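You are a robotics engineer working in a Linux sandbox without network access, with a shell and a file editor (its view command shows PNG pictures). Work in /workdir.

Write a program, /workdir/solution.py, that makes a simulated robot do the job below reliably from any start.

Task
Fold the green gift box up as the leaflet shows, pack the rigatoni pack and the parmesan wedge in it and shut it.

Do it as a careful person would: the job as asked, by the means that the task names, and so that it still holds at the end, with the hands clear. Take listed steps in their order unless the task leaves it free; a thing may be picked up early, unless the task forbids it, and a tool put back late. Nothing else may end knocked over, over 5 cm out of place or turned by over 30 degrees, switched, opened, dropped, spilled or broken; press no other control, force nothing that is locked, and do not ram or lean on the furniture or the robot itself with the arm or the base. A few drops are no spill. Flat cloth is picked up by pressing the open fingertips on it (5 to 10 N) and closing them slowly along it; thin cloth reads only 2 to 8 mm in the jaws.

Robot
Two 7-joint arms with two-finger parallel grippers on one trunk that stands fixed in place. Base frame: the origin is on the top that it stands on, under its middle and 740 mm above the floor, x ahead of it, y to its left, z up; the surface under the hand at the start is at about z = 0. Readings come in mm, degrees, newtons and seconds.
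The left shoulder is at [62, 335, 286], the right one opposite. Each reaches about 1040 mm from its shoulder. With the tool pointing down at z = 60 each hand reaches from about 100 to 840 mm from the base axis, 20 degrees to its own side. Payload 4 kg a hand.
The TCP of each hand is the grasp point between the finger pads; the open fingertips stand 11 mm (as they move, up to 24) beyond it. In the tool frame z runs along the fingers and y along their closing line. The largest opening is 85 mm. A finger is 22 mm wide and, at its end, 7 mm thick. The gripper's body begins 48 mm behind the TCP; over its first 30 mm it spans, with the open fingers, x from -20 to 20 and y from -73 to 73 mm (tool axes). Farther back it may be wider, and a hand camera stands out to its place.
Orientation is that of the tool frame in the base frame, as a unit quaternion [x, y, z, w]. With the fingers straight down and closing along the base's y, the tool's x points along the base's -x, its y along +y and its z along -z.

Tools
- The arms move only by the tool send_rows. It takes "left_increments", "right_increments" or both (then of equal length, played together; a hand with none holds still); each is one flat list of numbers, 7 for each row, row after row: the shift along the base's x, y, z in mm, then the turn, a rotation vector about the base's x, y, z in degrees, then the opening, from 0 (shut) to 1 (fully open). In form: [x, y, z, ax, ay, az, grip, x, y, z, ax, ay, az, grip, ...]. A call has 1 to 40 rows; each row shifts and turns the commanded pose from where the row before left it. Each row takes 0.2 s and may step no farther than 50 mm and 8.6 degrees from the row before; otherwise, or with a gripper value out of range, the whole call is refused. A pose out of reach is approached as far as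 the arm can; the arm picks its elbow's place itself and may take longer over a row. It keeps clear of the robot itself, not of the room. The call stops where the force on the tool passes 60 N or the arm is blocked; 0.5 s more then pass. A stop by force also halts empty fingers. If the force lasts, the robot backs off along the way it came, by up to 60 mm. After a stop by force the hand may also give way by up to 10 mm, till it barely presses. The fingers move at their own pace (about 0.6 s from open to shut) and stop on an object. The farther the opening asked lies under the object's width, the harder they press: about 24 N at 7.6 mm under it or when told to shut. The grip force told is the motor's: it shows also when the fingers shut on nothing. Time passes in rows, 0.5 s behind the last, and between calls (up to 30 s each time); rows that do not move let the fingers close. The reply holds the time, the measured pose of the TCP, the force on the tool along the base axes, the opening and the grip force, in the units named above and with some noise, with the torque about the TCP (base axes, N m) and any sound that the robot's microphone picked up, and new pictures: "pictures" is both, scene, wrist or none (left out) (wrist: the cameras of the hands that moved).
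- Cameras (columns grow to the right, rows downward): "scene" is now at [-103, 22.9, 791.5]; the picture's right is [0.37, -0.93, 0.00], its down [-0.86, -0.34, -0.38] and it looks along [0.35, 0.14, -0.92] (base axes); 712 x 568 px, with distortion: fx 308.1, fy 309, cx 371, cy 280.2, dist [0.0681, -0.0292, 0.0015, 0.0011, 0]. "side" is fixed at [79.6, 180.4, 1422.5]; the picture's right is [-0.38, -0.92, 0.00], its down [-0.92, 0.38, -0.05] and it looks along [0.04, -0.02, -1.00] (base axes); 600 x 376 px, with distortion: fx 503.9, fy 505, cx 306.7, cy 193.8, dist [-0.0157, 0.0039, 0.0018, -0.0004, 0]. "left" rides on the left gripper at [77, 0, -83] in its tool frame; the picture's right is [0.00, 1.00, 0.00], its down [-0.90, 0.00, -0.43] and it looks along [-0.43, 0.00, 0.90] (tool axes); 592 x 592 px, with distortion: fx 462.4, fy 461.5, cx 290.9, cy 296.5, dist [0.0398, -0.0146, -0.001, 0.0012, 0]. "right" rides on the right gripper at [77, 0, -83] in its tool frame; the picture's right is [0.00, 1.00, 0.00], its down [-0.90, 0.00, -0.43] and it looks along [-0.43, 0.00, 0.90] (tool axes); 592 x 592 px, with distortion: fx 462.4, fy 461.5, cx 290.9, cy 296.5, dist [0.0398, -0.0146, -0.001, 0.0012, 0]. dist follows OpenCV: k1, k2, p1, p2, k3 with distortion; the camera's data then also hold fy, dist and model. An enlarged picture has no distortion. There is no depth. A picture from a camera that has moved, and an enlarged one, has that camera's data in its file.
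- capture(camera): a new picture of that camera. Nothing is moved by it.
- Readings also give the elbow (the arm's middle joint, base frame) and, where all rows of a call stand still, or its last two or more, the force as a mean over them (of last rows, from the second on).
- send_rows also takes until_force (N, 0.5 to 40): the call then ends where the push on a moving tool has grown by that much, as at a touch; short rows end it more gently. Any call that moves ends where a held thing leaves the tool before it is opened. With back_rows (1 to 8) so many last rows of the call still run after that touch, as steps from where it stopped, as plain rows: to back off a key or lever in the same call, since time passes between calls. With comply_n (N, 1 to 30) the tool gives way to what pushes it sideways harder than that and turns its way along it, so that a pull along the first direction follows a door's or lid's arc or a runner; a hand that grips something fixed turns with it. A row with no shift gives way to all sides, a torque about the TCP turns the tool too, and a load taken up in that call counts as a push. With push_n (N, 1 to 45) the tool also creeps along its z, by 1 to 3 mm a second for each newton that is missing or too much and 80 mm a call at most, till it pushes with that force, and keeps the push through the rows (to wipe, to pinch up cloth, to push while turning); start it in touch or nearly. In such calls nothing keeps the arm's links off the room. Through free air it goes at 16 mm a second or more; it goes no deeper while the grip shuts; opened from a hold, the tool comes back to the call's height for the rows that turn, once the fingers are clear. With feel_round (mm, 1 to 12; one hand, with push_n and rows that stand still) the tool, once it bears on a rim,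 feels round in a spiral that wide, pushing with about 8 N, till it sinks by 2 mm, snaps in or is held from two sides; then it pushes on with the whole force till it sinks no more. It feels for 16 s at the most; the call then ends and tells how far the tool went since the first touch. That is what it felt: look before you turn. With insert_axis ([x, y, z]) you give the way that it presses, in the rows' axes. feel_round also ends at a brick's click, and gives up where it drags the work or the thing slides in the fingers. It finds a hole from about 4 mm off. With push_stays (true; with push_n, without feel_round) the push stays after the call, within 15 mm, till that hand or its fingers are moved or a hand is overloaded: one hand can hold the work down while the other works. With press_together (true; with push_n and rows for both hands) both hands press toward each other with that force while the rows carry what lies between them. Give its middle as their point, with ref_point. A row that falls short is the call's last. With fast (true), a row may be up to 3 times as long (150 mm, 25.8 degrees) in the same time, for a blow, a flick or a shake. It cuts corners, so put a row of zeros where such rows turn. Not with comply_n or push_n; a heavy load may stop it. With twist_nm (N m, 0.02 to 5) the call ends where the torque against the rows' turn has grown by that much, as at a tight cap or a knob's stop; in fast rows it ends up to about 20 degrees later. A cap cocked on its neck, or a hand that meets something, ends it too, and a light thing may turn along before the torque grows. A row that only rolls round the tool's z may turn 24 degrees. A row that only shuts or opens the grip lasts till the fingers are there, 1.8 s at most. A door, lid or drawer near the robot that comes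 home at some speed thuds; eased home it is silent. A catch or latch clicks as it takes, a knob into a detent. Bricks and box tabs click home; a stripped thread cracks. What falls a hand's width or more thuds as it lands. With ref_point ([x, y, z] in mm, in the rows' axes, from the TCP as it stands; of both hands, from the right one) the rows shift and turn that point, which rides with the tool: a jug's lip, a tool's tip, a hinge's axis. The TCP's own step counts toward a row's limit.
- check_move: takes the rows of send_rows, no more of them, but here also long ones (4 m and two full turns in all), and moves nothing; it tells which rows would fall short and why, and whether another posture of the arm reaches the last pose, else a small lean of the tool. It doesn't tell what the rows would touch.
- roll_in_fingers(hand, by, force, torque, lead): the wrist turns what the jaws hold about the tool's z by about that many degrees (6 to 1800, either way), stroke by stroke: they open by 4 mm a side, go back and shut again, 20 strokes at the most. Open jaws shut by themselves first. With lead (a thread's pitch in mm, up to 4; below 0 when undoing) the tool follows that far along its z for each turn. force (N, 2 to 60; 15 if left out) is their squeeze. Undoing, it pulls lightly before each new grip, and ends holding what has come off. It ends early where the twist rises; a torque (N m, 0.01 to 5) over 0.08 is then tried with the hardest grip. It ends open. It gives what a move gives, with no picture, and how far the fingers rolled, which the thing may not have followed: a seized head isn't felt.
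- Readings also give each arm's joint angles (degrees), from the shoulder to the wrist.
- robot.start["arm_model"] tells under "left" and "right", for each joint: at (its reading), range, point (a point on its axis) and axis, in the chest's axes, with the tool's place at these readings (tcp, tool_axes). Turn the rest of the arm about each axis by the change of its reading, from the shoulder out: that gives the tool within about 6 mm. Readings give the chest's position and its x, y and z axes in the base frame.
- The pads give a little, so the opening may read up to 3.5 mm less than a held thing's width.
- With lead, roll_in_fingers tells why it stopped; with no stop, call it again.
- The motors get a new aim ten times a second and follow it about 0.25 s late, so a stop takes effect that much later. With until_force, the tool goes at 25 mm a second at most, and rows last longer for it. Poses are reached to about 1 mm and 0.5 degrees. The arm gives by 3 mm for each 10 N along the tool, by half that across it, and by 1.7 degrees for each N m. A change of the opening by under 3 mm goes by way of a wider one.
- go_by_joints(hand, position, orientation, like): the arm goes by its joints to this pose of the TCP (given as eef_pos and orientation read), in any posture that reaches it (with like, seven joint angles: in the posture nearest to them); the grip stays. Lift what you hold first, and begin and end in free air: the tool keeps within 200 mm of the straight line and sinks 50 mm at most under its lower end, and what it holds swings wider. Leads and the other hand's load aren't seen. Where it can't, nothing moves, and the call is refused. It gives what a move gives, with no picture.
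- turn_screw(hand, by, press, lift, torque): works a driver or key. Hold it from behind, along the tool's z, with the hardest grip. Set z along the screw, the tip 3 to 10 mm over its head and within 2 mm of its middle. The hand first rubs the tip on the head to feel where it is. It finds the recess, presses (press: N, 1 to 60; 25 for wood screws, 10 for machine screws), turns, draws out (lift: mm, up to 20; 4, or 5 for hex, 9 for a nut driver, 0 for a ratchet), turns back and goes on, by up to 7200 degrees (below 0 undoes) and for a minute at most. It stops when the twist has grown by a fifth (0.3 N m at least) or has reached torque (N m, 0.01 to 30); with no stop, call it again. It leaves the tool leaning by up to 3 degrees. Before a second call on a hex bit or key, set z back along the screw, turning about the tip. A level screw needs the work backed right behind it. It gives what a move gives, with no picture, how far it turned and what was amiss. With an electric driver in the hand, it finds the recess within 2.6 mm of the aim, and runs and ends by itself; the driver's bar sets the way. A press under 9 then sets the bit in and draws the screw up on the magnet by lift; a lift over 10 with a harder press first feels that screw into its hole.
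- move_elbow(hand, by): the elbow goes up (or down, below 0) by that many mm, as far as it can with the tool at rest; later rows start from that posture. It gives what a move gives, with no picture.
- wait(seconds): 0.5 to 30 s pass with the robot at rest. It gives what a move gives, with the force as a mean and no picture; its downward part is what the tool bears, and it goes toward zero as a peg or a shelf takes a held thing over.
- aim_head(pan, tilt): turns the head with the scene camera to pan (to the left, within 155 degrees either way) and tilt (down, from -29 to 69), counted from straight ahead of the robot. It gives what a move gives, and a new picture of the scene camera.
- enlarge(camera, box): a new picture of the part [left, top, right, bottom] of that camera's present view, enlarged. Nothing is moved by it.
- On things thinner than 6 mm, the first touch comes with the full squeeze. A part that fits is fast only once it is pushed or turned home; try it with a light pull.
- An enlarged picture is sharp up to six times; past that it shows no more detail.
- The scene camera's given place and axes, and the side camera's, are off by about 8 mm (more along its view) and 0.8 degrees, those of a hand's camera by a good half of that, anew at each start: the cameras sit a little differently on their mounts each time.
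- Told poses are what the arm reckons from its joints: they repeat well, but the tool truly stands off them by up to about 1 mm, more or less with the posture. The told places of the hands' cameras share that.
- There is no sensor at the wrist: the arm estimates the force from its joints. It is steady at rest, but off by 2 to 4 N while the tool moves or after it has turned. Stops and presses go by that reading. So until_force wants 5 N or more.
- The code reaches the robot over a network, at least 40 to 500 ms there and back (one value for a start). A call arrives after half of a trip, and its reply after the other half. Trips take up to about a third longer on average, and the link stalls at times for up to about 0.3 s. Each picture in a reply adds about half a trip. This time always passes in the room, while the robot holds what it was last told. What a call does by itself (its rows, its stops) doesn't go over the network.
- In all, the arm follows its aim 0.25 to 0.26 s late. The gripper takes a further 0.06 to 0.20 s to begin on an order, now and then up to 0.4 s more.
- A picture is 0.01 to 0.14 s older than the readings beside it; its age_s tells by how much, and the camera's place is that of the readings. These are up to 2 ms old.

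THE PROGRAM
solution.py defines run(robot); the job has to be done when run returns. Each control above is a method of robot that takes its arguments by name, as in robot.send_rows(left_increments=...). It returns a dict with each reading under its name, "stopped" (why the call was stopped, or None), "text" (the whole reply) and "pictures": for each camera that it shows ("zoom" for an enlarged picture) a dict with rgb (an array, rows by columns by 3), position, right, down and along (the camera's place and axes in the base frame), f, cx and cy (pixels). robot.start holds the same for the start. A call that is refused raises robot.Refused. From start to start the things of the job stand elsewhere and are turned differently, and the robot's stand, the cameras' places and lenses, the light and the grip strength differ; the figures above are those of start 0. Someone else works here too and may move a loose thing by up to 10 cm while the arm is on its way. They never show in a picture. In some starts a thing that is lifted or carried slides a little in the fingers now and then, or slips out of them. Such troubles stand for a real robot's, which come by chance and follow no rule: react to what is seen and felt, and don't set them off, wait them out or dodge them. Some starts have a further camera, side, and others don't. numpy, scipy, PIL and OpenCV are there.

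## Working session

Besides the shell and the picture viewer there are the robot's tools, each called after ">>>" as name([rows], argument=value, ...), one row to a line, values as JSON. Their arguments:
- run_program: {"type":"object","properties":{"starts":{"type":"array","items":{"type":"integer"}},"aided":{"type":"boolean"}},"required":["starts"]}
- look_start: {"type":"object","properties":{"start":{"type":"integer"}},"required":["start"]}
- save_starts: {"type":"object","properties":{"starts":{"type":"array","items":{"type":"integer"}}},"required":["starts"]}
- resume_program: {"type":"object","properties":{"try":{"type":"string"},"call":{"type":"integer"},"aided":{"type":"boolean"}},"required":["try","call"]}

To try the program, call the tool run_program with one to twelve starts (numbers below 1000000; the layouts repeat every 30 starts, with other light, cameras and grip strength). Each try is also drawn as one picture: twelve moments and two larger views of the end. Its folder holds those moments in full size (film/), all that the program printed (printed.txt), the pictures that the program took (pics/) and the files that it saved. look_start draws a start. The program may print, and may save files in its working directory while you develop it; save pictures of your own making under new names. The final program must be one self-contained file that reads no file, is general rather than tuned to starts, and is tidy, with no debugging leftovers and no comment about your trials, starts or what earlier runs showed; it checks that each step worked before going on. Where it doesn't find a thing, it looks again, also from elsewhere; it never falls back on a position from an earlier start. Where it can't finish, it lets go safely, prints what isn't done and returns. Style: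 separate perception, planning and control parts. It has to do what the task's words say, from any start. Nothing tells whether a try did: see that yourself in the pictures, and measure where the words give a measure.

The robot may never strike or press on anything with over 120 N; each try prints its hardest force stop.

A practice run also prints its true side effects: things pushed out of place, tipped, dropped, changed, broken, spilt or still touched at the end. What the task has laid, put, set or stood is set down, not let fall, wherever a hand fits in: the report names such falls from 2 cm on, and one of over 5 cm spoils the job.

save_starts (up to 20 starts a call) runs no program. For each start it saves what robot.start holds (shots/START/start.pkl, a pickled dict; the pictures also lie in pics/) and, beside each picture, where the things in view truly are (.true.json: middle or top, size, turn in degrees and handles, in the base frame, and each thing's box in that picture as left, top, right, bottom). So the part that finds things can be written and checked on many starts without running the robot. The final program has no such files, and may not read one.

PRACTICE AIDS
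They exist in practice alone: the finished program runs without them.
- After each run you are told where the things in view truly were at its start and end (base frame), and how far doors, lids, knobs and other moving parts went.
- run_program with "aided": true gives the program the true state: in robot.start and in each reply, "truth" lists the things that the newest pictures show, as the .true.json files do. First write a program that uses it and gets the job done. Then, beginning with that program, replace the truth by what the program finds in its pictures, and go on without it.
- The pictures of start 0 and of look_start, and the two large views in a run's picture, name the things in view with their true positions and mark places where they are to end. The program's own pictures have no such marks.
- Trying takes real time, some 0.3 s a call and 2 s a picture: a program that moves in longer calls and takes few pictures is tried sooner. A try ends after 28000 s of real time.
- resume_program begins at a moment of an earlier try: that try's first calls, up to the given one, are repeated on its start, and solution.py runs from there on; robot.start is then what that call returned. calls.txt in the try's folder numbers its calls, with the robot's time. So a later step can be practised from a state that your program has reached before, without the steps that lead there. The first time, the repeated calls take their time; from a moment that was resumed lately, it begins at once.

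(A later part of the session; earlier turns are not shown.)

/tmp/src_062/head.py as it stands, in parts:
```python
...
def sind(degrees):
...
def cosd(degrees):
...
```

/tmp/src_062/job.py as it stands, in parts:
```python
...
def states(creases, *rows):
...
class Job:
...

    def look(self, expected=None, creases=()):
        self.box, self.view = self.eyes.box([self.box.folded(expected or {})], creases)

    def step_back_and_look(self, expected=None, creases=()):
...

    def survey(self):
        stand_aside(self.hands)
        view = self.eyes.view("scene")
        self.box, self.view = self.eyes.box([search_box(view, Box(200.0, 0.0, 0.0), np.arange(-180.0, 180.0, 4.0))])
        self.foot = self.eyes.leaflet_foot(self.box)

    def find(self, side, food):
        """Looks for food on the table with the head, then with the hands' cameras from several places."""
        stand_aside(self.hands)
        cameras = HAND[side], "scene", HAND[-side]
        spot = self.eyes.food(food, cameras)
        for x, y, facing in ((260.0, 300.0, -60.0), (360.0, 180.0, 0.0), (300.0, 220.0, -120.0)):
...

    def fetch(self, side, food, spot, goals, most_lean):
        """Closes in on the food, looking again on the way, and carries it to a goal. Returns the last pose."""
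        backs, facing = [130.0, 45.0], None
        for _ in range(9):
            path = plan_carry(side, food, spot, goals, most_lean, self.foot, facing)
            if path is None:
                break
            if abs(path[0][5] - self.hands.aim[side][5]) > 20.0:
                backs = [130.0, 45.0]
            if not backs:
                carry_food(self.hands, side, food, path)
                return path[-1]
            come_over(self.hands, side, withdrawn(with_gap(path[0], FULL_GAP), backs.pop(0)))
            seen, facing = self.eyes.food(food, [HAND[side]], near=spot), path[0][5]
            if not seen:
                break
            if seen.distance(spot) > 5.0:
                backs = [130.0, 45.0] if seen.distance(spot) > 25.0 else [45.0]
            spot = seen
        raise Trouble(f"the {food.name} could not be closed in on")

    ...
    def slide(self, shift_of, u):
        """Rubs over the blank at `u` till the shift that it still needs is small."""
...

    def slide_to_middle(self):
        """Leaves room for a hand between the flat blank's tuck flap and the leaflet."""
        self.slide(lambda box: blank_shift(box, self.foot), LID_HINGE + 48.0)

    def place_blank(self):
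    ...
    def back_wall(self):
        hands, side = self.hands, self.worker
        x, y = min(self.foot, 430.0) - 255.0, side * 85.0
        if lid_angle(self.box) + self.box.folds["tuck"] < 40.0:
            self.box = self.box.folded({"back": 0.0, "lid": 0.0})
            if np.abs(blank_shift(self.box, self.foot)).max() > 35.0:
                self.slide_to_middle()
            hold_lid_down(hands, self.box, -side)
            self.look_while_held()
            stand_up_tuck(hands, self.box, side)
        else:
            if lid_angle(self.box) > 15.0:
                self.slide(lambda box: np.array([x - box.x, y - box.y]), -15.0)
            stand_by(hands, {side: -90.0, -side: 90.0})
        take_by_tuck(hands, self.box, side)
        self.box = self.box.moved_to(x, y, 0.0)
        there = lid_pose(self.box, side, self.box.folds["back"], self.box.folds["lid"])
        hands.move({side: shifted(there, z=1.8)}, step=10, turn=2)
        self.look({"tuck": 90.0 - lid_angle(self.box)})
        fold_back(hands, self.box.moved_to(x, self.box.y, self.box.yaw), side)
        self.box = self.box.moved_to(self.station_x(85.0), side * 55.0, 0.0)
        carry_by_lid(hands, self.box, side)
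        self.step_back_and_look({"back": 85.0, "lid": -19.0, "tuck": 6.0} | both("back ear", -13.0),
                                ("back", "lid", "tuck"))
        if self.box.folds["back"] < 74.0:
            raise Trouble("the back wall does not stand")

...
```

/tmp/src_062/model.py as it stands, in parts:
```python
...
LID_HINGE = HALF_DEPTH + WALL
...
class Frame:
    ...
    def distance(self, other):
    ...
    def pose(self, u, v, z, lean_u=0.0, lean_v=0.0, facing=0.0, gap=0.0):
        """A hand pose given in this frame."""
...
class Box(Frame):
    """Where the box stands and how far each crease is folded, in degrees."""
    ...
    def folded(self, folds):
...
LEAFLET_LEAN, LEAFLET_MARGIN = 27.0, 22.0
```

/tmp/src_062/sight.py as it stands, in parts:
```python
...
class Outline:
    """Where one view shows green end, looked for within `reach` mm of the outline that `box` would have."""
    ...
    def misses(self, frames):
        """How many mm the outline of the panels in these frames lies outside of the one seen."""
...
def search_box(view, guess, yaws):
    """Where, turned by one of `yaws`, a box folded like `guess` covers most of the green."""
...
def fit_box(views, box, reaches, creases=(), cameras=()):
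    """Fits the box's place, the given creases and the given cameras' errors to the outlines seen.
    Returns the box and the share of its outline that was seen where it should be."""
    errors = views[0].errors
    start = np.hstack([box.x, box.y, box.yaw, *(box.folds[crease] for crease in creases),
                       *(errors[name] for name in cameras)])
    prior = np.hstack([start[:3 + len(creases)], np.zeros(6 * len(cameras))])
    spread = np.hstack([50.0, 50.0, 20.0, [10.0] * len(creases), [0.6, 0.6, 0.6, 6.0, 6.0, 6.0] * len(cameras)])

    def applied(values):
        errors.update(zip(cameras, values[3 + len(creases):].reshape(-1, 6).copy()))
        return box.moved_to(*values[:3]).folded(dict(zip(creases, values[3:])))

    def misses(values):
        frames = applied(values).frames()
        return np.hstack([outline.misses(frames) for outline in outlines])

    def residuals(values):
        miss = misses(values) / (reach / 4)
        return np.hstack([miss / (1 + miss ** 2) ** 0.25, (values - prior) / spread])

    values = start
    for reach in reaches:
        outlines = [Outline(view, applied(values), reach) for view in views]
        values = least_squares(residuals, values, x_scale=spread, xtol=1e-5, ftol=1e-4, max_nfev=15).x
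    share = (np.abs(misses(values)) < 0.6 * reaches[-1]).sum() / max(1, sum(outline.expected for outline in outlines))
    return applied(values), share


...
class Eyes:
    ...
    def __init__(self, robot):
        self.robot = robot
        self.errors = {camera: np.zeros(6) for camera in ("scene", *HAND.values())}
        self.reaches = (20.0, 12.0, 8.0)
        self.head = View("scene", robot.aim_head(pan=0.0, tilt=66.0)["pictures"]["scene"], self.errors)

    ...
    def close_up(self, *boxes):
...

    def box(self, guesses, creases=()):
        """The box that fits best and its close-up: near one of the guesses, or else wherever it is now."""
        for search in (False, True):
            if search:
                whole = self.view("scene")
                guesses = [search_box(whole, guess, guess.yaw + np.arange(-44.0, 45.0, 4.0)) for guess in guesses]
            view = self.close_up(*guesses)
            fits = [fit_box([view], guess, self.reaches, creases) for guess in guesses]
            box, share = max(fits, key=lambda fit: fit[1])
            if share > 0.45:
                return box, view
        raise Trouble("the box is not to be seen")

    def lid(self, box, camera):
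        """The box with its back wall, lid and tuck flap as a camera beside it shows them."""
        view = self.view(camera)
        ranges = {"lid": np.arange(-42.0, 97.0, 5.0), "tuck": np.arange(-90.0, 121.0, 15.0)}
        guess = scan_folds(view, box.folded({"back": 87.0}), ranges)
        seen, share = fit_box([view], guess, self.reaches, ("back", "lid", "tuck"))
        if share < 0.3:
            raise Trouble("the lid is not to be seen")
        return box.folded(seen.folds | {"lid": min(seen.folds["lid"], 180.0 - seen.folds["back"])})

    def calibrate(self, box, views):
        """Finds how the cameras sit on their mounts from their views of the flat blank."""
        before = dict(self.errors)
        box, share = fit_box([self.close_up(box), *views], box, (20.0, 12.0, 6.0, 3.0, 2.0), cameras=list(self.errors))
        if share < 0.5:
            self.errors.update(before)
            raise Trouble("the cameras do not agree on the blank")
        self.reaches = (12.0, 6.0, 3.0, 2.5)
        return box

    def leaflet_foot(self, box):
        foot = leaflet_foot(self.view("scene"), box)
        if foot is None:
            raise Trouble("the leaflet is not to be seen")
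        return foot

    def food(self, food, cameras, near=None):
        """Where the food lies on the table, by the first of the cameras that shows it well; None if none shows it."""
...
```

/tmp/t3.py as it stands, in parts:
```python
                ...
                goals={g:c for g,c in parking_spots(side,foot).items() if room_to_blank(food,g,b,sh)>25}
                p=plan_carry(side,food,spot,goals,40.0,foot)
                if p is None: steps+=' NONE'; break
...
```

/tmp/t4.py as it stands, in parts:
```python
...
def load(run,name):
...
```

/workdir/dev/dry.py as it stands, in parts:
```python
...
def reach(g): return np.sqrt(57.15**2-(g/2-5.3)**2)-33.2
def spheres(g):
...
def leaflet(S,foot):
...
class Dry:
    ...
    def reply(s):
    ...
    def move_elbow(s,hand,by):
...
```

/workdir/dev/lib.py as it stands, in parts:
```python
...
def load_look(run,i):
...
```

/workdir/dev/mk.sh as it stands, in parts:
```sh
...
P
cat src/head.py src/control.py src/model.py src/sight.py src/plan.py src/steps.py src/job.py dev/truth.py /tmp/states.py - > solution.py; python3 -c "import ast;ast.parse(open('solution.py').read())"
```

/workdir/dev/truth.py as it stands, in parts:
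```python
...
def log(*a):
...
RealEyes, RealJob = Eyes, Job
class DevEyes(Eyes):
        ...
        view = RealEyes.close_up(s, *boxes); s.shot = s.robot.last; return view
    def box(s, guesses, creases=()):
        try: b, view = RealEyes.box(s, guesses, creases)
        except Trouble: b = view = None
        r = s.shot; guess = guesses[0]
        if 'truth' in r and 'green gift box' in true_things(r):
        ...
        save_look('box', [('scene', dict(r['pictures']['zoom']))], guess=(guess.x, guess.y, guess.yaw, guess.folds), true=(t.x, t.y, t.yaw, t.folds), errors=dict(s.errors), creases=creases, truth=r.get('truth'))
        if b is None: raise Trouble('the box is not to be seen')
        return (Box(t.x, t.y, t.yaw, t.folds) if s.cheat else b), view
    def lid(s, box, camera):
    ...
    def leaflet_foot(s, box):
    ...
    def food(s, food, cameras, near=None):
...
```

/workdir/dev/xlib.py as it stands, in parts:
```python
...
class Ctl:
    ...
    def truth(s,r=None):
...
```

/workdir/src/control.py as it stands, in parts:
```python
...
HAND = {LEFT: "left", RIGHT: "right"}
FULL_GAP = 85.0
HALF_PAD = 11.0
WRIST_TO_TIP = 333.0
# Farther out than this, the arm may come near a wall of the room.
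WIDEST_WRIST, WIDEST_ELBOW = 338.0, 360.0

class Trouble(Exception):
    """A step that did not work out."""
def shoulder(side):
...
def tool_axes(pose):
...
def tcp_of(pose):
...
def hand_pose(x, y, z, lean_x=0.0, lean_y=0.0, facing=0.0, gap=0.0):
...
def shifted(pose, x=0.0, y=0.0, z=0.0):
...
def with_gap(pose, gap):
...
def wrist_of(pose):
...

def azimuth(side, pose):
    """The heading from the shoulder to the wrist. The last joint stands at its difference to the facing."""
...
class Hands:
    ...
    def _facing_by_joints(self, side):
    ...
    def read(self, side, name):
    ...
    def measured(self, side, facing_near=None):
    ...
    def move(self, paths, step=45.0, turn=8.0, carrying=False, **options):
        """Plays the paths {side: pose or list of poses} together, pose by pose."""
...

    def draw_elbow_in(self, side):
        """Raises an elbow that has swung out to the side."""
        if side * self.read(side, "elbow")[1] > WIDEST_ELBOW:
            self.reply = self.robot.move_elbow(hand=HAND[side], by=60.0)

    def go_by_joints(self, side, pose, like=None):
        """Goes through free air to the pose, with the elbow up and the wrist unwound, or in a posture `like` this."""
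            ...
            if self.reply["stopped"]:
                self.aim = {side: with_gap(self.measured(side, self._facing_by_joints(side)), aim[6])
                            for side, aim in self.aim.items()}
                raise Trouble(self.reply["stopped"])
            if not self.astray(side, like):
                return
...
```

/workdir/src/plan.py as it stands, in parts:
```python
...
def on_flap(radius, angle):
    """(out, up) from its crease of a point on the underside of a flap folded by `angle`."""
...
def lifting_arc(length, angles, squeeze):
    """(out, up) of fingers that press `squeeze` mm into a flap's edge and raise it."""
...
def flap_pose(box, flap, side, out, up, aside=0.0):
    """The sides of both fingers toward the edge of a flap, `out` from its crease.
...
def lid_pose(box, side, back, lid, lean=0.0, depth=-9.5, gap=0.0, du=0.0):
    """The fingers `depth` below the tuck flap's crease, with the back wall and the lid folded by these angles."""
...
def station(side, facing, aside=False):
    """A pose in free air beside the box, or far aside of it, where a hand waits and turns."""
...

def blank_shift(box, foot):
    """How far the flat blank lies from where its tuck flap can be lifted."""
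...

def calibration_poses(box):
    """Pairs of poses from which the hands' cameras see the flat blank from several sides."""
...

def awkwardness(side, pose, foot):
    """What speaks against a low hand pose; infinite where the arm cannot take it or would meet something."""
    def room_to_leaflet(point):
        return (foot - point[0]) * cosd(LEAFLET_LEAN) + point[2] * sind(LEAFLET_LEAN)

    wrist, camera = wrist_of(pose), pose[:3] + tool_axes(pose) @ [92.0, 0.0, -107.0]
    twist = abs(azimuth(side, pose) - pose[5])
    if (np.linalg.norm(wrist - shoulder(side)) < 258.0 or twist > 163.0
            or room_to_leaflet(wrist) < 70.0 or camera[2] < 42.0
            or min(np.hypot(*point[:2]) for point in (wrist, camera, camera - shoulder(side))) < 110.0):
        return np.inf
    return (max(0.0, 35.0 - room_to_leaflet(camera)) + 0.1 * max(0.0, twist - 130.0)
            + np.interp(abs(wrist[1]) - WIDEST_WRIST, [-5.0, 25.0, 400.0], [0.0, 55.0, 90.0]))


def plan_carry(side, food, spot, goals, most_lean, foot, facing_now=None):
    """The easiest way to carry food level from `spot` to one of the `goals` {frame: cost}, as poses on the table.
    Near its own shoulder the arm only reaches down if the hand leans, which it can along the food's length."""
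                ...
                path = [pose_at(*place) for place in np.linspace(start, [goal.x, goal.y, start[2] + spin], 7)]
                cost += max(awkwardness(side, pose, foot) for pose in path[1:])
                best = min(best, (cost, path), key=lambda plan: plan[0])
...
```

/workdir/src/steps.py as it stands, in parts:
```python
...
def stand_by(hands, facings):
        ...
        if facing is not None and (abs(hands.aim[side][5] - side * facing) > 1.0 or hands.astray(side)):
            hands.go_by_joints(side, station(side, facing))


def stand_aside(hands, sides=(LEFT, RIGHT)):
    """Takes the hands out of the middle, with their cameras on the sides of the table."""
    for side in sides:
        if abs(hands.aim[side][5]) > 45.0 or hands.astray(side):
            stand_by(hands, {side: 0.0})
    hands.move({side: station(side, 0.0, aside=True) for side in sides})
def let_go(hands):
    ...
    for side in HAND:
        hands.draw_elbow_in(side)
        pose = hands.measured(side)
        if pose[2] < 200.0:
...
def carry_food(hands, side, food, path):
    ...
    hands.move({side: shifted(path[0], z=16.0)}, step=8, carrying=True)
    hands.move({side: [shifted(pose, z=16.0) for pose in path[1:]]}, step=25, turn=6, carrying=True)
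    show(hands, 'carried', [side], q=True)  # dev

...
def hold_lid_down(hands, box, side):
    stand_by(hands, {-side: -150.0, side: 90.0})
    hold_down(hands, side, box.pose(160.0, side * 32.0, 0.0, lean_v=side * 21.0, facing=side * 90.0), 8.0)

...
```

>>> resume_program(try="063_start95", call=20)

```text
start 95: the program ran to its end; ended at 58 s after 5 calls; force stops 0; side effects: gb rigatoni is still touched; picture: runs/064_start95/film.png
truly, at the start (base frame, mm): green gift box middle [108.0, -162.0, 2.0], turned -76.0 degrees; rigatoni pack middle [198.0, 126.0, 10.0], turned 94.0 degrees; green gift box inside top [112.0, -162.0, 3.0], turned -76.0 degrees; parmesan wedge middle [285.0, -415.0, 9.0], turned -40.0 degrees; leaflet middle [503.0, -150.0, 133.0], turned -83.0 degrees; green gift box tuck flap middle [350.0, -103.0, 2.0], turned to -0.0 degrees (shut 90.0, open 0.0); green gift box left lid wing middle [249.0, -25.0, 2.0], turned to 0.0 degrees (shut 90.0, open 0.0); green gift box lid middle [272.0, -122.0, 2.0], turned to -0.0 degrees (shut 90.0, open 0.0); green gift box left back ear middle [164.0, -37.0, 2.0], turned to 0.0 degrees (shut 90.0, open 0.0); green gift box right lid wing middle [297.0, -219.0, 2.0], turned to 0.0 degrees (shut 90.0, open 0.0); green gift box back wall middle [191.0, -142.0, 2.0], turned to -0.0 degrees (shut 90.0, open 0.0); green gift box right back ear middle [216.0, -248.0, 2.0], turned to 0.0 degrees (shut 90.0, open 0.0); green gift box left outer wall middle [79.0, -46.0, 2.0], turned to -0.0 degrees (shut 90.0, open 0.0); green gift box left wall top middle [71.0, -12.0, 2.0], turned to 0.0 degrees (shut 90.0, open 0.0); green gift box left inner wall middle [63.0, 21.0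, 2.0], turned to 0.0 degrees (shut 90.0, open 0.0); green gift box right inner wall middle [153.0, -346.0, 2.0], turned to 0.0 degrees (shut 90.0, open 0.0)
truly, at the end (base frame, mm): green gift box middle [108.0, -162.0, 2.0], turned -76.0 degrees; rigatoni pack middle [321.0, 361.0, 25.0], turned 145.0 degrees; green gift box inside top [112.0, -162.0, 3.0], turned -76.0 degrees; parmesan wedge middle [285.0, -415.0, 9.0], turned -40.0 degrees; green gift box right lid wing middle [297.0, -219.0, 2.0], turned to 0.0 degrees (shut 90.0, open 0.0); green gift box right back ear middle [216.0, -248.0, 2.0], turned to 0.0 degrees (shut 90.0, open 0.0); green gift box right inner wall middle [153.0, -346.0, 2.0], turned to 0.0 degrees (shut 90.0, open 0.0); green gift box right wall top middle [145.0, -313.0, 2.0], turned to 0.0 degrees (shut 90.0, open 0.0); green gift box right outer wall middle [137.0, -279.0, 2.0], turned to -0.0 degrees (shut 90.0, open 0.0); leaflet middle [503.0, -150.0, 133.0], turned -83.0 degrees; green gift box lid middle [272.0, -122.0, 2.0], turned to -0.0 degrees (shut 90.0, open 0.0); green gift box back wall middle [191.0, -142.0, 2.0], turned to -0.0 degrees (shut 90.0, open 0.0); green gift box tuck flap middle [350.0, -103.0, 2.0], turned to -0.0 degrees (shut 90.0, open 0.0); green gift box right front ear middle [52.0, -288.0, 2.0], turned to -0.0 degrees (shut 90.0, open 0.0); green gift box left lid wing middle [249.0, -25.0, 2.0], turned to 0.0 degrees (shut 90.0, open 0.0); green gift box front wall middle [25.0, -183.0, 2.0], turned to 0.0 degrees (shut 90.0, open 0.0)
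truly, parts that move: green gift box tuck flap turns from 90 (shut) to 0 (open) degrees: -0 at the start, -0 to -0 on the way, -0 at the end; green gift box left lid wing turns from 90 (shut) to 0 (open) degrees: 0 at the start, 0 to 0 on the way, 0 at the end; green gift box lid turns from 90 (shut) to 0 (open) degrees: -0 at the start, -0 to -0 on the way, -0 at the end; green gift box left back ear turns from 90 (shut) to 0 (open) degrees: 0 at the start, 0 to 0 on the way, 0 at the end; green gift box right lid wing turns from 90 (shut) to 0 (open) degrees: 0 at the start, 0 to 0 on the way, 0 at the end; green gift box back wall turns from 90 (shut) to 0 (open) degrees: -0 at the start, -0 to -0 on the way, -0 at the end; green gift box right back ear turns from 90 (shut) to 0 (open) degrees: 0 at the start, 0 to 0 on the way, 0 at the end; green gift box left outer wall turns from 90 (shut) to 0 (open) degrees: -0 at the start, -0 to -0 on the way, -0 at the end
start [ 44.  32. -22. 134.  31.  30.  -8.] [220.1 181.8 645.9] [203.  70. 356.] 54.1 49.6 []
up [ 52.  30. -12. 134.  22.  28.   2.] [195.  168.9 650.1] [203.  70. 356.] 54.1 51.1 []
0.7 [ 13.  28.  -4. 139.  18.  22.  15.] [254.2 289.9 656.9] [319. 251. 355.] 54.1 53.7 []
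up [ 14.  28.  -4. 138.  19.  22.  15.] [254.  288.9 657.1] [318. 251. 355.] 54.1 54.8 []
end [ -2.  30.  -2. 132.  15.  27.  21.] [271.  342.9 649.9] [367. 330. 355.] 54.1 56.6 []
up [ -2.  30.  -2. 132.  15.  27.  21.] [270.  343.  650.1] [367. 330. 355.] 54.1 57.7 []
```

```bash
cd /workdir; cat > /tmp/t5.py <<'E'
import sys; sys.path.insert(0,'dev')
from lib import *
import dry
def W(p):
    S=dry.spheres(p[6]); return np.c_[S[:,:3]@tool_axes(p).T+tcp_of(p),S[:,3]]
def dist(a,b): return (np.linalg.norm(a[:,None,:3]-b[None,:,:3],axis=2)-a[:,None,3]-b[None,:,3]).min()
box=Box(30,0,0); side=-1; o=1
angles=range(12,93,8)
P={'lift':[flap_pose(box,'tuck',side,*p) for p in lifting_arc(57,np.arange(0,41,8.),6.5)],
'raise':[flap_pose(box,'tuck',side,out,up-np.interp(a,[50,90],[9,16]),np.interp(a,[55,90],[0,1])) for a,(out,up) in zip(angles,lifting_arc(57,angles,2.5))],
'over':[flap_pose(box,'tuck',side,*on_flap(40.,a),aside=1.) for a in (100,112)]+[flap_pose(box,'tuck',side,*p,aside=1.) for p in ((10,45),(25,75))]}
def pinch(**d): return lid_pose(box,side,0,0,**d)
P['pinch']=[pinch(depth=-75.,gap=70.,du=20.),pinch(depth=-28.,gap=70.,du=15.),pinch(depth=-28.,gap=20.),pinch(gap=16.),pinch()]
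for u,v,lu,lv in ((160,32,0,21),(160,32,5,21),(160,36,5,18),(160,40,4,16),(160,40,8,18),(160,40,8,21),(150,40,10,18),(140,36,12,18),(130,32,14,18),(130,32,14,15),(140,36,12,14)):
    h=box.pose(u,o*v,0,lu,o*lv,o*90); H=W(h)
    rs=[np.linalg.norm(wrist_of(Box(x,y,0).pose(u,v,0,lu,lv,90))-shoulder(1)) for x,y in ((20,24),(35,0),(70,24))]
    print((u,v,lu,lv),{k:round(min(dist(H,W(p)) for p in ps)) for k,ps in P.items()},np.round(rs))
E
python3 /tmp/t5.py
```

```text
(160, 32, 0, 21) {'lift': 34, 'raise': 29, 'over': 49, 'pinch': 12} [200. 228. 233.]
(160, 32, 5, 21) {'lift': 30, 'raise': 23, 'over': 43, 'pinch': 2} [218. 246. 254.]
(160, 36, 5, 18) {'lift': 26, 'raise': 22, 'over': 40, 'pinch': 0} [228. 256. 263.]
(160, 40, 4, 16) {'lift': 25, 'raise': 22, 'over': 41, 'pinch': 2} [230. 258. 264.]
(160, 40, 8, 18) {'lift': 24, 'raise': 20, 'over': 40, 'pinch': -3} [236. 264. 273.]
(160, 40, 8, 21) {'lift': 29, 'raise': 22, 'over': 47, 'pinch': 1} [224. 252. 263.]
(150, 40, 10, 18) {'lift': 26, 'raise': 24, 'over': 43, 'pinch': 1} [237. 265. 274.]
(140, 36, 12, 18) {'lift': 25, 'raise': 23, 'over': 42, 'pinch': 3} [241. 269. 278.]
(130, 32, 14, 18) {'lift': 22, 'raise': 20, 'over': 42, 'pinch': 4} [245. 272. 281.]
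(130, 32, 14, 15) {'lift': 12, 'raise': 10, 'over': 37, 'pinch': -2} [257. 285. 292.]
(140, 36, 12, 14) {'lift': 11, 'raise': 9, 'over': 35, 'pinch': -3} [258. 286. 293.]
```

```bash
cd /workdir; python3 - <<'E'
def sub(f,a,b):
    s=open(f).read(); assert s.count(a)==1,(f,a,s.count(a)); open(f,'w').write(s.replace(a,b))
# control
sub('src/control.py','''    def draw_elbow_in(self, side):
        """Raises an elbow that has swung out to the side."""
        if side * self.read(side, "elbow")[1] > WIDEST_ELBOW:
            self.reply = self.robot.move_elbow(hand=HAND[side], by=60.0)
''','''    def raise_elbow(self, side):
        """Brings back an elbow that has swung to the side."""
        self.reply = self.robot.move_elbow(hand=HAND[side], by=60.0)
        if self.reply["stopped"]:
            self._take_up_aims()
            raise Trouble(self.reply["stopped"])

    def _take_up_aims(self):
        """After a stop, the robot goes on from where the hands are."""
        self.aim = {side: with_gap(self.measured(side, self._facing_by_joints(side)), aim[6])
                    for side, aim in self.aim.items()}
''')
sub('src/control.py','''                self.aim = {side: with_gap(self.measured(side, self._facing_by_joints(side)), aim[6])
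                            for side, aim in self.aim.items()}
                raise Trouble(self.reply["stopped"])
            if not''','''                self._take_up_aims()
                raise Trouble(self.reply["stopped"])
            if not''')
sub('src/control.py','''def azimuth(side, pose):''','''def reach(side, pose):
    return np.linalg.norm(wrist_of(pose) - shoulder(side))


def azimuth(side, pose):''')
sub('src/control.py','''WRIST_TO_TIP = 333.0
''','''WRIST_TO_TIP = 333.0
SHORTEST_REACH = 250.0
''')
s=open('src/control.py').read().replace('def reach(side, pose):','def arm_reach(side, pose):'); open('src/control.py','w').write(s)
# plan
s=open('src/plan.py').read()
a=s.index('def awkwardness'); b=s.index('def plan_carry')
s=s[:a]+'''def awkwardness(side, pose, foot):
    """What speaks against a low hand pose; infinite where the arm cannot take it or would meet something."""
    def room_to_leaflet(point):
        return (foot - point[0]) * cosd(LEAFLET_LEAN) + point[2] * sind(LEAFLET_LEAN)

    wrist, twist = wrist_of(pose), abs(azimuth(side, pose) - pose[5])
    camera, *knuckles = pose[:3] + np.array([[92, 0, -107], [0, 55, -88], [0, -55, -88]]) @ tool_axes(pose).T
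    if (arm_reach(side, pose) < SHORTEST_REACH + 8.0 or twist > 163.0
            or room_to_leaflet(wrist) < 70.0 or camera[2] < 42.0
            or min(np.hypot(*point[:2]) for point in (wrist, camera, camera - shoulder(side))) < 110.0):
        return np.inf
    return (np.interp(min(map(room_to_leaflet, (camera, *knuckles))), [-100.0, 20.0, 35.0], [5000.0, 15.0, 0.0])
            + np.interp(abs(wrist[1]) - WIDEST_WRIST, [-5.0, 25.0, 400.0], [0.0, 55.0, 90.0])
            + 0.1 * max(0.0, twist - 130.0))


'''+s[b:]
s=s.replace('cost += max(awkwardness(side, pose, foot) for pose in path[1:])','cost += sum(awkwardness(side, pose, foot) for pose in path[1:])')
s=s.replace('''def blank_shift(box, foot):''','''def lid_hold_pose(box, side):
    """Shut fingers on the flat lid, leaning away from the hand at the tuck flap."""
    return box.pose(160.0, side * 32.0, 0.0, lean_v=side * 21.0, facing=side * 90.0)


def blank_shift(box, foot):''')
s=s.replace('''def calibration_poses(box):''','''def lookouts():
    """Pairs of poses from which the hands' cameras see what is hidden from the head's."""
    return [{side: hand_pose(x, side * y, 250.0, facing=side * facing, gap=FULL_GAP) for side in HAND}
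            for x, y, facing in ((260.0, 300.0, -60.0), (360.0, 180.0, 0.0), (300.0, 220.0, -120.0))]


def calibration_poses(box):''')
open('src/plan.py','w').write(s)
# steps
sub('src/steps.py','''            hands.go_by_joints(side, station(side, facing))


def stand_aside''','''            try:
                hands.go_by_joints(side, station(side, facing))
            except hands.robot.Refused:
                for turn in (-60.0, facing):
                    hands.go_by_joints(side, station(side, turn))


def stand_aside''')
sub('src/steps.py','''        hands.draw_elbow_in(side)
''','''        if side * hands.read(side, "elbow")[1] > WIDEST_ELBOW:
            hands.raise_elbow(side)
''')
sub('src/steps.py','''    hands.move({side: [shifted(pose, z=16.0) for pose in path[1:]]}, step=25, turn=6, carrying=True)
''','''    for leg in (path[1:5], path[5:]):
        hands.raise_elbow(side)
        hands.move({side: [shifted(pose, z=16.0) for pose in leg]}, step=25, turn=6, carrying=True)
''')
sub('src/steps.py','''box.pose(160.0, side * 32.0, 0.0, lean_v=side * 21.0, facing=side * 90.0), 8.0)''','''lid_hold_pose(box, side), 8.0)''')
# sight
sub('src/sight.py','''        self.reaches = (20.0, 12.0, 8.0)
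''','''        self.reaches, self.unsure = (20.0, 12.0, 8.0), ("scene",)
''')
sub('src/sight.py','''        self.reaches = (12.0, 6.0, 3.0, 2.5)
''','''        self.reaches, self.unsure = (12.0, 6.0, 3.0, 2.5), ()
''')
s=open('src/sight.py').read()
a=s.index('    def box(self, guesses'); b=s.index('    def lid(self')
s=s[:a]+'''    def box(self, guesses, creases=(), turned=60.0):
        """The box that fits best and the view of it: near one of the guesses, or else wherever a camera shows it.
        None if none does. Till the cameras are calibrated, the box's size tells roughly how the head's sits."""
        for camera in (None, "scene", *HAND.values()):
            starts = guesses
            if camera:
                view = self.view(camera)
                starts = [search_box(view, guess, guess.yaw + np.arange(-turned, turned, 4.0)) for guess in guesses]
            if camera not in HAND.values():
                view = self.close_up(*starts)
            fits = [fit_box([view], start, self.reaches, creases, self.unsure) for start in starts]
            box, share = max(fits, key=lambda fit: fit[1])
            if share > 0.45:
                return box, view
        return None

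'''+s[b:]
s=s.replace("/ max(1, sum(outline.expected","/ max(60, sum(outline.expected")
open('src/sight.py','w').write(s)
E
grep -n "max(60" src/sight.py | awk '{print length($0)}'; cat > /tmp/t6.py <<'E'
import sys; sys.path.insert(0,'dev')
from lib import *
import json
# expected counts in lid views, and survey fits with the head camera free
N=[]
for f in sorted(glob.glob('runs/06[23]_start*/look*.pkl')):
    r,i=f.split('/')[1],int(f[-6:-4])
    d=pickle.load(open(f,'rb'))
    if d['kind']=='lid' or i%6==5:
        d=load_look(r,i); N.append((d['kind'],Outline(d['view'],d['T'],2.5).expected))
for k in ('lid','box'): print(k,np.percentile([n for a,n in N if a==k],[0,10,50]))
for r in sorted(glob.glob('runs/05[78]_start*')+glob.glob('runs/06[23]_start*')):
    r=r.split('/')[1]; d=load_look(r,0); v=d['view']
    for k in v.errors: v.errors[k]=np.zeros(6)
    b0,s0=fit_box([v],d['G'],(20,12,8)); b,s=fit_box([v],d['G'],(20,12,8),cameras=('scene',))
    o=f'{r[1:]} {s0:.2f}>{s:.2f}'
    if d['truth']: T=d['T']; o+=f' e{b0.distance(T):.0f}>{b.distance(T):.0f}'
    print(o,end=' | ')
E
python3 /tmp/t6.py
```

```text
123
lid [157.  175.2 205. ]
box [184. 207. 254.]
57_start1 0.86>0.88 e5>4 | 57_start10 0.81>0.81 e9>4 | 57_start11 0.87>0.87 e10>8 | 57_start18 0.84>0.84 e9>3 | 57_start2 0.80>0.82 e20>9 | 57_start27 0.89>0.89 e11>5 | 57_start3 0.53>0.81 e5>10 | 57_start4 0.92>0.92 e11>6 | 57_start5 0.81>0.80 e4>9 | 57_start6 0.73>0.73 e23>17 | 57_start7 0.69>0.78 e13>10 | 57_start8 0.74>0.74 e14>6 | 58_start42 0.91>0.91 e2>6 | 58_start43 0.72>0.88 e14>14 | 58_start45 0.86>0.86 e1>6 | 58_start46 0.93>0.93 e12>10 | 58_start47 0.82>0.82 e16>12 | 58_start49 0.88>0.89 e14>6 | 58_start52 0.85>0.91 e20>7 | 58_start53 0.67>0.81 e7>11 | 58_start55 0.86>0.87 e22>17 | 58_start56 0.75>0.75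 e6>10 | 58_start58 0.78>0.77 e9>18 | 58_start59 0.75>0.75 e3>5 | 62_start60 0.90>0.90 | 62_start68 0.71>0.76 | 62_start69 0.76>0.82 | 62_start72 0.89>0.91 | 62_start73 0.87>0.88 | 62_start74 0.78>0.78 | 62_start80 0.80>0.80 | 62_start81 0.89>0.89 | 62_start82 0.91>0.91 | 62_start84 0.80>0.80 | 62_start86 0.70>0.76 | 62_start88 0.77>0.78 | 63_start100 0.82>0.82 | 63_start107 0.81>0.82 | 63_start108 0.84>0.84 | 63_start110 0.81>0.81 | 63_start112 0.32>0.91 | 63_start114 0.80>0.80 | 63_start116 0.71>0.75 | 63_start117 0.89>0.89 | 63_start118 0.61>0.77 | 63_start95 0.80>0.80 | 63_start98 0.75>0.75 | 63_start99 0.81>0.82 | 
```

```bash
cd /workdir; grep -n "eyes.box\|def find\|search_box\|40.0), FULL" src/job.py; sed -n '/def attempt/,/def leave/p' src/job.py; grep -n "max(60" -B3 -A2 src/sight.py; grep -n "raise_elbow\|draw_elbow" src/*.py
```

```text
66:            self.box, self.view = self.eyes.box(guesses, list(stage.states[0]))
73:        self.box, self.view = self.eyes.box([self.box.folded(expected or {})], creases)
98:        self.box, self.view = self.eyes.box([search_box(view, Box(200.0, 0.0, 0.0), np.arange(-180.0, 180.0, 4.0))])
101:    def find(self, side, food):
149:            set_down(self.hands, side, self.fetch(side, food, spot, goals, 40.0), FULL_GAP)
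    def attempt(self, stage):
        """Runs a stage, again after letting go and looking if it breaks off. Tells whether it was done."""
        for again in range(ATTEMPTS):
            try:
                if again:
                    self.recover(stage)
                stage.method(*stage.arguments)
                return True
            except self.troubles as trouble:
                print(f"{stage.name}: {trouble}")
                show(self.hands, f'TROUBLE {trouble}', q=True)  # dev
        return False

    def recover(self, stage):
        let_go(self.hands)
        stand_aside(self.hands)
        if self.box:
            guesses = [self.box.folded(folds) for folds in stage.states]
            self.box, self.view = self.eyes.box(guesses, list(stage.states[0]))

    def leave(self):
204-    for reach in reaches:
205-        outlines = [Outline(view, applied(values), reach) for view in views]
206-        values = least_squares(residuals, values, x_scale=spread, xtol=1e-5, ftol=1e-4, max_nfev=15).x
207:    share = (np.abs(misses(values)) < 0.6 * reaches[-1]).sum() / max(60, sum(outline.expected for outline in outlines))
208-    return applied(values), share
209-
src/control.py:180:    def raise_elbow(self, side):
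src/steps.py:28:            hands.raise_elbow(side)
src/steps.py:67:        hands.raise_elbow(side)
```

```bash
cd /workdir; python3 - <<'E'
def sub(f,a,b):
    s=open(f).read(); assert s.count(a)==1,(f,a,s.count(a)); open(f,'w').write(s.replace(a,b))
sub('src/sight.py','''    share = (np.abs(misses(values)) < 0.6 * reaches[-1]).sum() / max(60, sum(outline.expected for outline in outlines))
    return applied(values), share
''','''    hits = (np.abs(misses(values)) < 0.6 * reaches[-1]).sum()
    return applied(values), hits / max(100, sum(outline.expected for outline in outlines))
''')
s=open('src/sight.py').read()
a=s.index('    def box(self, guesses'); b=s.index('    def lid(self')
s=s[:a]+'''    def box(self, guesses, creases=()):
        """The box as it stands now and the view of it, or None. It is first looked for near the guesses."""
        return self._fitted(self.close_up(*guesses), guesses, creases) or self.box_anywhere(guesses, creases, 60.0)

    def box_anywhere(self, guesses, creases, turned):
        """The same for a box that is folded like one of the guesses, and turned from it by up to so many degrees."""
        for camera in self.errors:
            view = self.view(camera)
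            starts = [search_box(view, guess, guess.yaw + np.arange(-turned, turned, 4.0)) for guess in guesses]
            seen = self._fitted(self.close_up(*starts) if camera == "scene" else view, starts, creases)
            if seen:
                return seen
        return None

    def _fitted(self, view, guesses, creases):
        """Till the cameras are calibrated, the size of the box also tells roughly how the head's camera sits."""
        before = dict(self.errors)
        fits = [fit_box([view], guess, self.reaches, creases, self.unsure) for guess in guesses]
        box, share = max(fits, key=lambda fit: fit[1])
        if share > 0.45:
            return box, view
        self.errors.update(before)
        return None

'''+s[b:]
a=s.index('    def leaflet_foot(self, box):'); b=s.index('    def food(self')
s=s[:a]+'''    def leaflet_foot(self, box):
        return leaflet_foot(self.view("scene"), box)

'''+s[b:]
open('src/sight.py','w').write(s)

sub('src/job.py','''        stand_aside(self.hands)
        if self.box:
            guesses = [self.box.folded(folds) for folds in stage.states]
            self.box, self.view = self.eyes.box(guesses, list(stage.states[0]))
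''','''        if self.box:
            guesses = [self.box.folded(folds) for folds in stage.states]
            self.box, self.view = self.search("box", lambda: self.eyes.box(guesses, list(stage.states[0])))
''')
sub('src/job.py','''    def look(self, expected=None, creases=()):
        self.box, self.view = self.eyes.box([self.box.folded(expected or {})], creases)
''','''    def search(self, name, see):
        """What `see` finds with the hands aside or, failing that, with the hands and their cameras elsewhere."""
        stand_aside(self.hands)
        found = see()
        for poses in lookouts():
            if found:
                break
            self.hands.move(poses)
            found = see()
            stand_aside(self.hands)
        if not found:
            raise Trouble(f"the {name} is not to be seen")
        return found

    def look(self, expected=None, creases=()):
        seen = self.eyes.box([self.box.folded(expected or {})], creases)
        if not seen:
            raise Trouble("the box is not to be seen")
        self.box, self.view = seen
''')
s=open('src/job.py').read()
a=s.index('    def survey(self):'); b=s.index('    def fetch(self')
s=s[:a]+'''    def survey(self):
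        self.box, self.view = self.search("blank", lambda: self.eyes.box_anywhere([Box(0.0, 0.0, 0.0)], (), 180.0))
        self.find_leaflet()

    def find_leaflet(self):
        self.foot = self.search("leaflet", lambda: self.eyes.leaflet_foot(self.box))

    def find(self, side, food):
        return self.search(food.name, lambda: self.eyes.food(food, (HAND[side], "scene", HAND[-side])))

'''+s[b:]
open('src/job.py','w').write(s)
sub('src/job.py','goals, 40.0), FULL_GAP)','goals, 50.0), FULL_GAP)')
sub('src/job.py','''        self.foot = self.eyes.leaflet_foot(self.box)
        self.worker''','''        self.find_leaflet()
        self.worker''')
sub('src/job.py','''    def slide_to_middle(self):
        """Leaves room for a hand between the flat blank's tuck flap and the leaflet."""
        self.slide(lambda box: blank_shift(box, self.foot), LID_HINGE + 48.0)
''','''    def slide_to_middle(self, y=0.0):
        """Leaves room for a hand between the flat blank's tuck flap and the leaflet."""
        self.slide(lambda box: blank_shift(box, self.foot) + [0.0, y], LID_HINGE + 48.0)
''')
sub('src/job.py','''            if np.abs(blank_shift(self.box, self.foot)).max() > 35.0:
                self.slide_to_middle()
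''','''            too_near = arm_reach(-side, lid_hold_pose(self.box, -side)) < SHORTEST_REACH
            if too_near or (np.abs(blank_shift(self.box, self.foot)) > [35.0, 80.0]).any():
                self.slide_to_middle(side * 50.0)
''')
# dev wrappers
s=open('dev/truth.py').read()
s=s.replace('''        try: b, view = RealEyes.box(s, guesses, creases)
        except Trouble: b = view = None
''','''        b, view = (RealEyes.box(s, guesses, creases) if turned is None else RealEyes.box_anywhere(s, guesses, creases, turned)) or (None, None)
''').replace("def box(s, guesses, creases=()):","def box_anywhere(s, guesses, creases, turned):\n        return s.box(guesses, creases, turned) if turned > 100 else RealEyes.box_anywhere(s, guesses, creases, turned)\n    def box(s, guesses, creases=(), turned=None):")
s=s.replace("        if b is None: raise Trouble('the box is not to be seen')\n","        if b is None: log('  NOT SEEN'); return None\n")
open('dev/truth.py','w').write(s)
E
grep -n "def search_box" -A16 src/sight.py | head -20; sed -i 's/plan_carry(side,food,spot,goals,40.0,foot)/plan_carry(side,food,spot,goals,50.0,foot)/' /tmp/t3.py; cp /tmp/t3.py dev/plans.py; time python3 dev/plans.py
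```

```text
165:def search_box(view, guess, yaws):
166-    """Where, turned by one of `yaws`, a box folded like `guess` covers most of the green."""
167-    step, half = 4.0, 300.0
168-    plan = Plan(250.0, 0.0, 350.0 + half, 420.0 + half, step)
169-    green = plan.of(view, view.green - 0.25).astype(np.float32)
170-    eye, cells = view.position, int(2 * half / step) + 1
171-    results = []
172-    for yaw in yaws:
173-        shadows = [eye[:2] + (face - eye)[:, :2] * eye[2] / (eye[2] - face[:, 2:])
174-                   for face in view.faces(guess.moved_to(guess.x, guess.y, yaw)).values()]
175-        shape = filled((cells, cells), [(shadow - [guess.x, guess.y] + half) / step for shadow in shadows])
176-        rim = cv2.dilate(shape, np.ones((9, 9))) - shape
177-        _, score, _, cell = cv2.minMaxLoc(cv2.matchTemplate(green, shape - rim, cv2.TM_CCORR))
178-        results.append((score, *(plan.place(cell) + half), yaw))
179-    return guess.moved_to(*max(results)[1:])
180-
181-
 0 | pack[l20 w501>71 f2>-90 y185] |[l20 w123>297 f35>35 y362] pack[l10 w329>127 f35>90 y185]
 1 |[l10 w276>329 f-30>-35 y362] pack[l10 w329>127 f-35>-90 y185] |[l10 w92>329 f137>35 y362] pack[l10 w329>127 f35>90 y185]
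 2 | pack[l5 w452>156 f54>-90 y185] |[l10 w49>329 f33>35 y362] pack[l10 w329>127 f35>90 y185]
 3 | pack[l5 w391>156 f57>-90 y185] |[l10 w189>329 f117>35 y362] pack[l10 w329>127 f35>90 y185]
 4 |[l10 w284>329 f16>-35 y362] pack[l10 w329>127 f-35>-90 y185] |[l10 w161>329 f100>35 y362] pack[l10 w329>127 f35>90 y185]
 5 |[l10 w68>329 f-86>-35 y362] pack[l10 w329>127 f-35>-90 y185] | pack[l5 w434>156 f-40>90 y185]
 6 |[l10 w253>329 f-14>-35 y362] pack[l10 w329>127 f-35>-90 y185] |[l10 w96>329 f79>35 y362] pack[l10 w329>127 f35>90 y185]
 7 |[l25 w564>109 f73>-90 y250][l10 w192>329 f-90>-35 y362] pack[l10 w329>127 f-35>-90 y185] |[l10 w107>329 f73>35 y362] pack[l10 w329>127 f35>90 y185]
 8 |[l40 w229>239 f119>145 y362] pack[l15 w313>99 f-35>-90 y185] |[l15 w79>313 f23>35 y362] pack[l10 w329>127 f35>90 y185]
 9 |[l15 w120>327 f-40>-20 y356] pack[l15 w327>99 f-20>-90 y185] |[l10 w299>329 f-8>-145 y362] pack[l10 w329>127 f35>90 y185]
10 | pack[l20 w474>71 f18>-90 y185] |[l10 w50>329 f149>35 y362] pack[l10 w329>127 f35>90 y185]
11 | pack[l0 w475>185 f138>90 y185] |[l10 w94>329 f35>35 y362] pack[l10 w329>127 f35>90 y185]
12 | pack[l10 w427>127 f80>-90 y185] |[l10 w73>329 f98>35 y362] pack[l10 w329>127 f35>90 y185]
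13 |[l10 w260>329 f-93>-35 y362] pack[l10 w329>127 f-35>-90 y185] | pack[l20 w280>71 f49>90 y185]
14 |[l10 w279>329 f-68>-35 y362] pack[l10 w329>127 f-35>-90 y185] |[l10 w125>329 f-3>35 y362] pack[l10 w329>127 f35>90 y185]
15 |[l10 w307>329 f-79>145 y362] pack[l10 w329>127 f-35>-90 y185] |[l10 w41>329 f110>35 y362] pack[l10 w329>127 f35>90 y185]
16 |[l10 w249>329 f-13>-35 y362] pack[l10 w329>127 f-35>-90 y185] |[l10 w210>329 f82>35 y362] pack[l10 w329>127 f35>90 y185]
17 |[l20 w224>317 f7>-20 y356] pack[l15 w327>99 f-20>-90 y185] | pack[l10 w375>127 f-35>90 y185]
18 |[l35 w344>252 f38>-35 y362] pack[l15 w313>99 f-35>-90 y185] | pack[l15 w456>99 f11>90 y185]
19 | pack[l15 w549>99 f98>-90 y185] |[l10 w95>329 f8>35 y362] pack[l10 w329>127 f35>90 y185]
20 |[l45 w243>227 f115>145 y362] pack[l20 w297>71 f-35>-90 y185] |[l10 w1>329 f118>35 y362] pack[l10 w329>127 f35>90 y185]
21 | pack[l15 w440>99 f40>90 y185] |[l10 w31>329 f97>35 y362] pack[l10 w329>127 f35>90 y185]
22 | pack[l20 w513>71 f33>-90 y185] |[l40 w260>401 f147>135 y250][l10 w291>329 f-45>35 y362] pack[l10 w329>127 f35>90 y185]
23 | pack[l5 w447>156 f5>-90 y185] |[l10 w88>329 f80>35 y362] pack[l10 w329>127 f35>90 y185]
24 | pack[l5 w450>214 f-103>90 y185] |[l10 w54>329 f88>35 y362] pack[l10 w329>127 f35>90 y185]
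25 |[l10 w92>329 f-76>-35 y362] pack[l10 w329>127 f-35>-90 y185] |[l10 w267>329 f74>35 y362] pack[l10 w329>127 f35>90 y185]
26 |[l10 w138>329 f-163>-35 y362] pack[l10 w329>127 f-35>-90 y185] | pack[l20 w352>71 f26>90 y185]
27 |[l10 w152>329 f-59>-35 y362] pack[l10 w329>127 f-35>-90 y185] | pack[l0 w357>185 f-98>-90 y185]
28 |[l10 w63>329 f-186>-35 y362] pack[l10 w329>127 f-35>-90 y185] | pack[l10 w437>127 f-39>90 y185]
29 | pack[l5 w350>156 f12>90 y185] |[l10 w82>329 f1>35 y362] pack[l10 w329>127 f35>90 y185]
real	0m51.979s
user	0m51.964s
sys	0m0.164s
```

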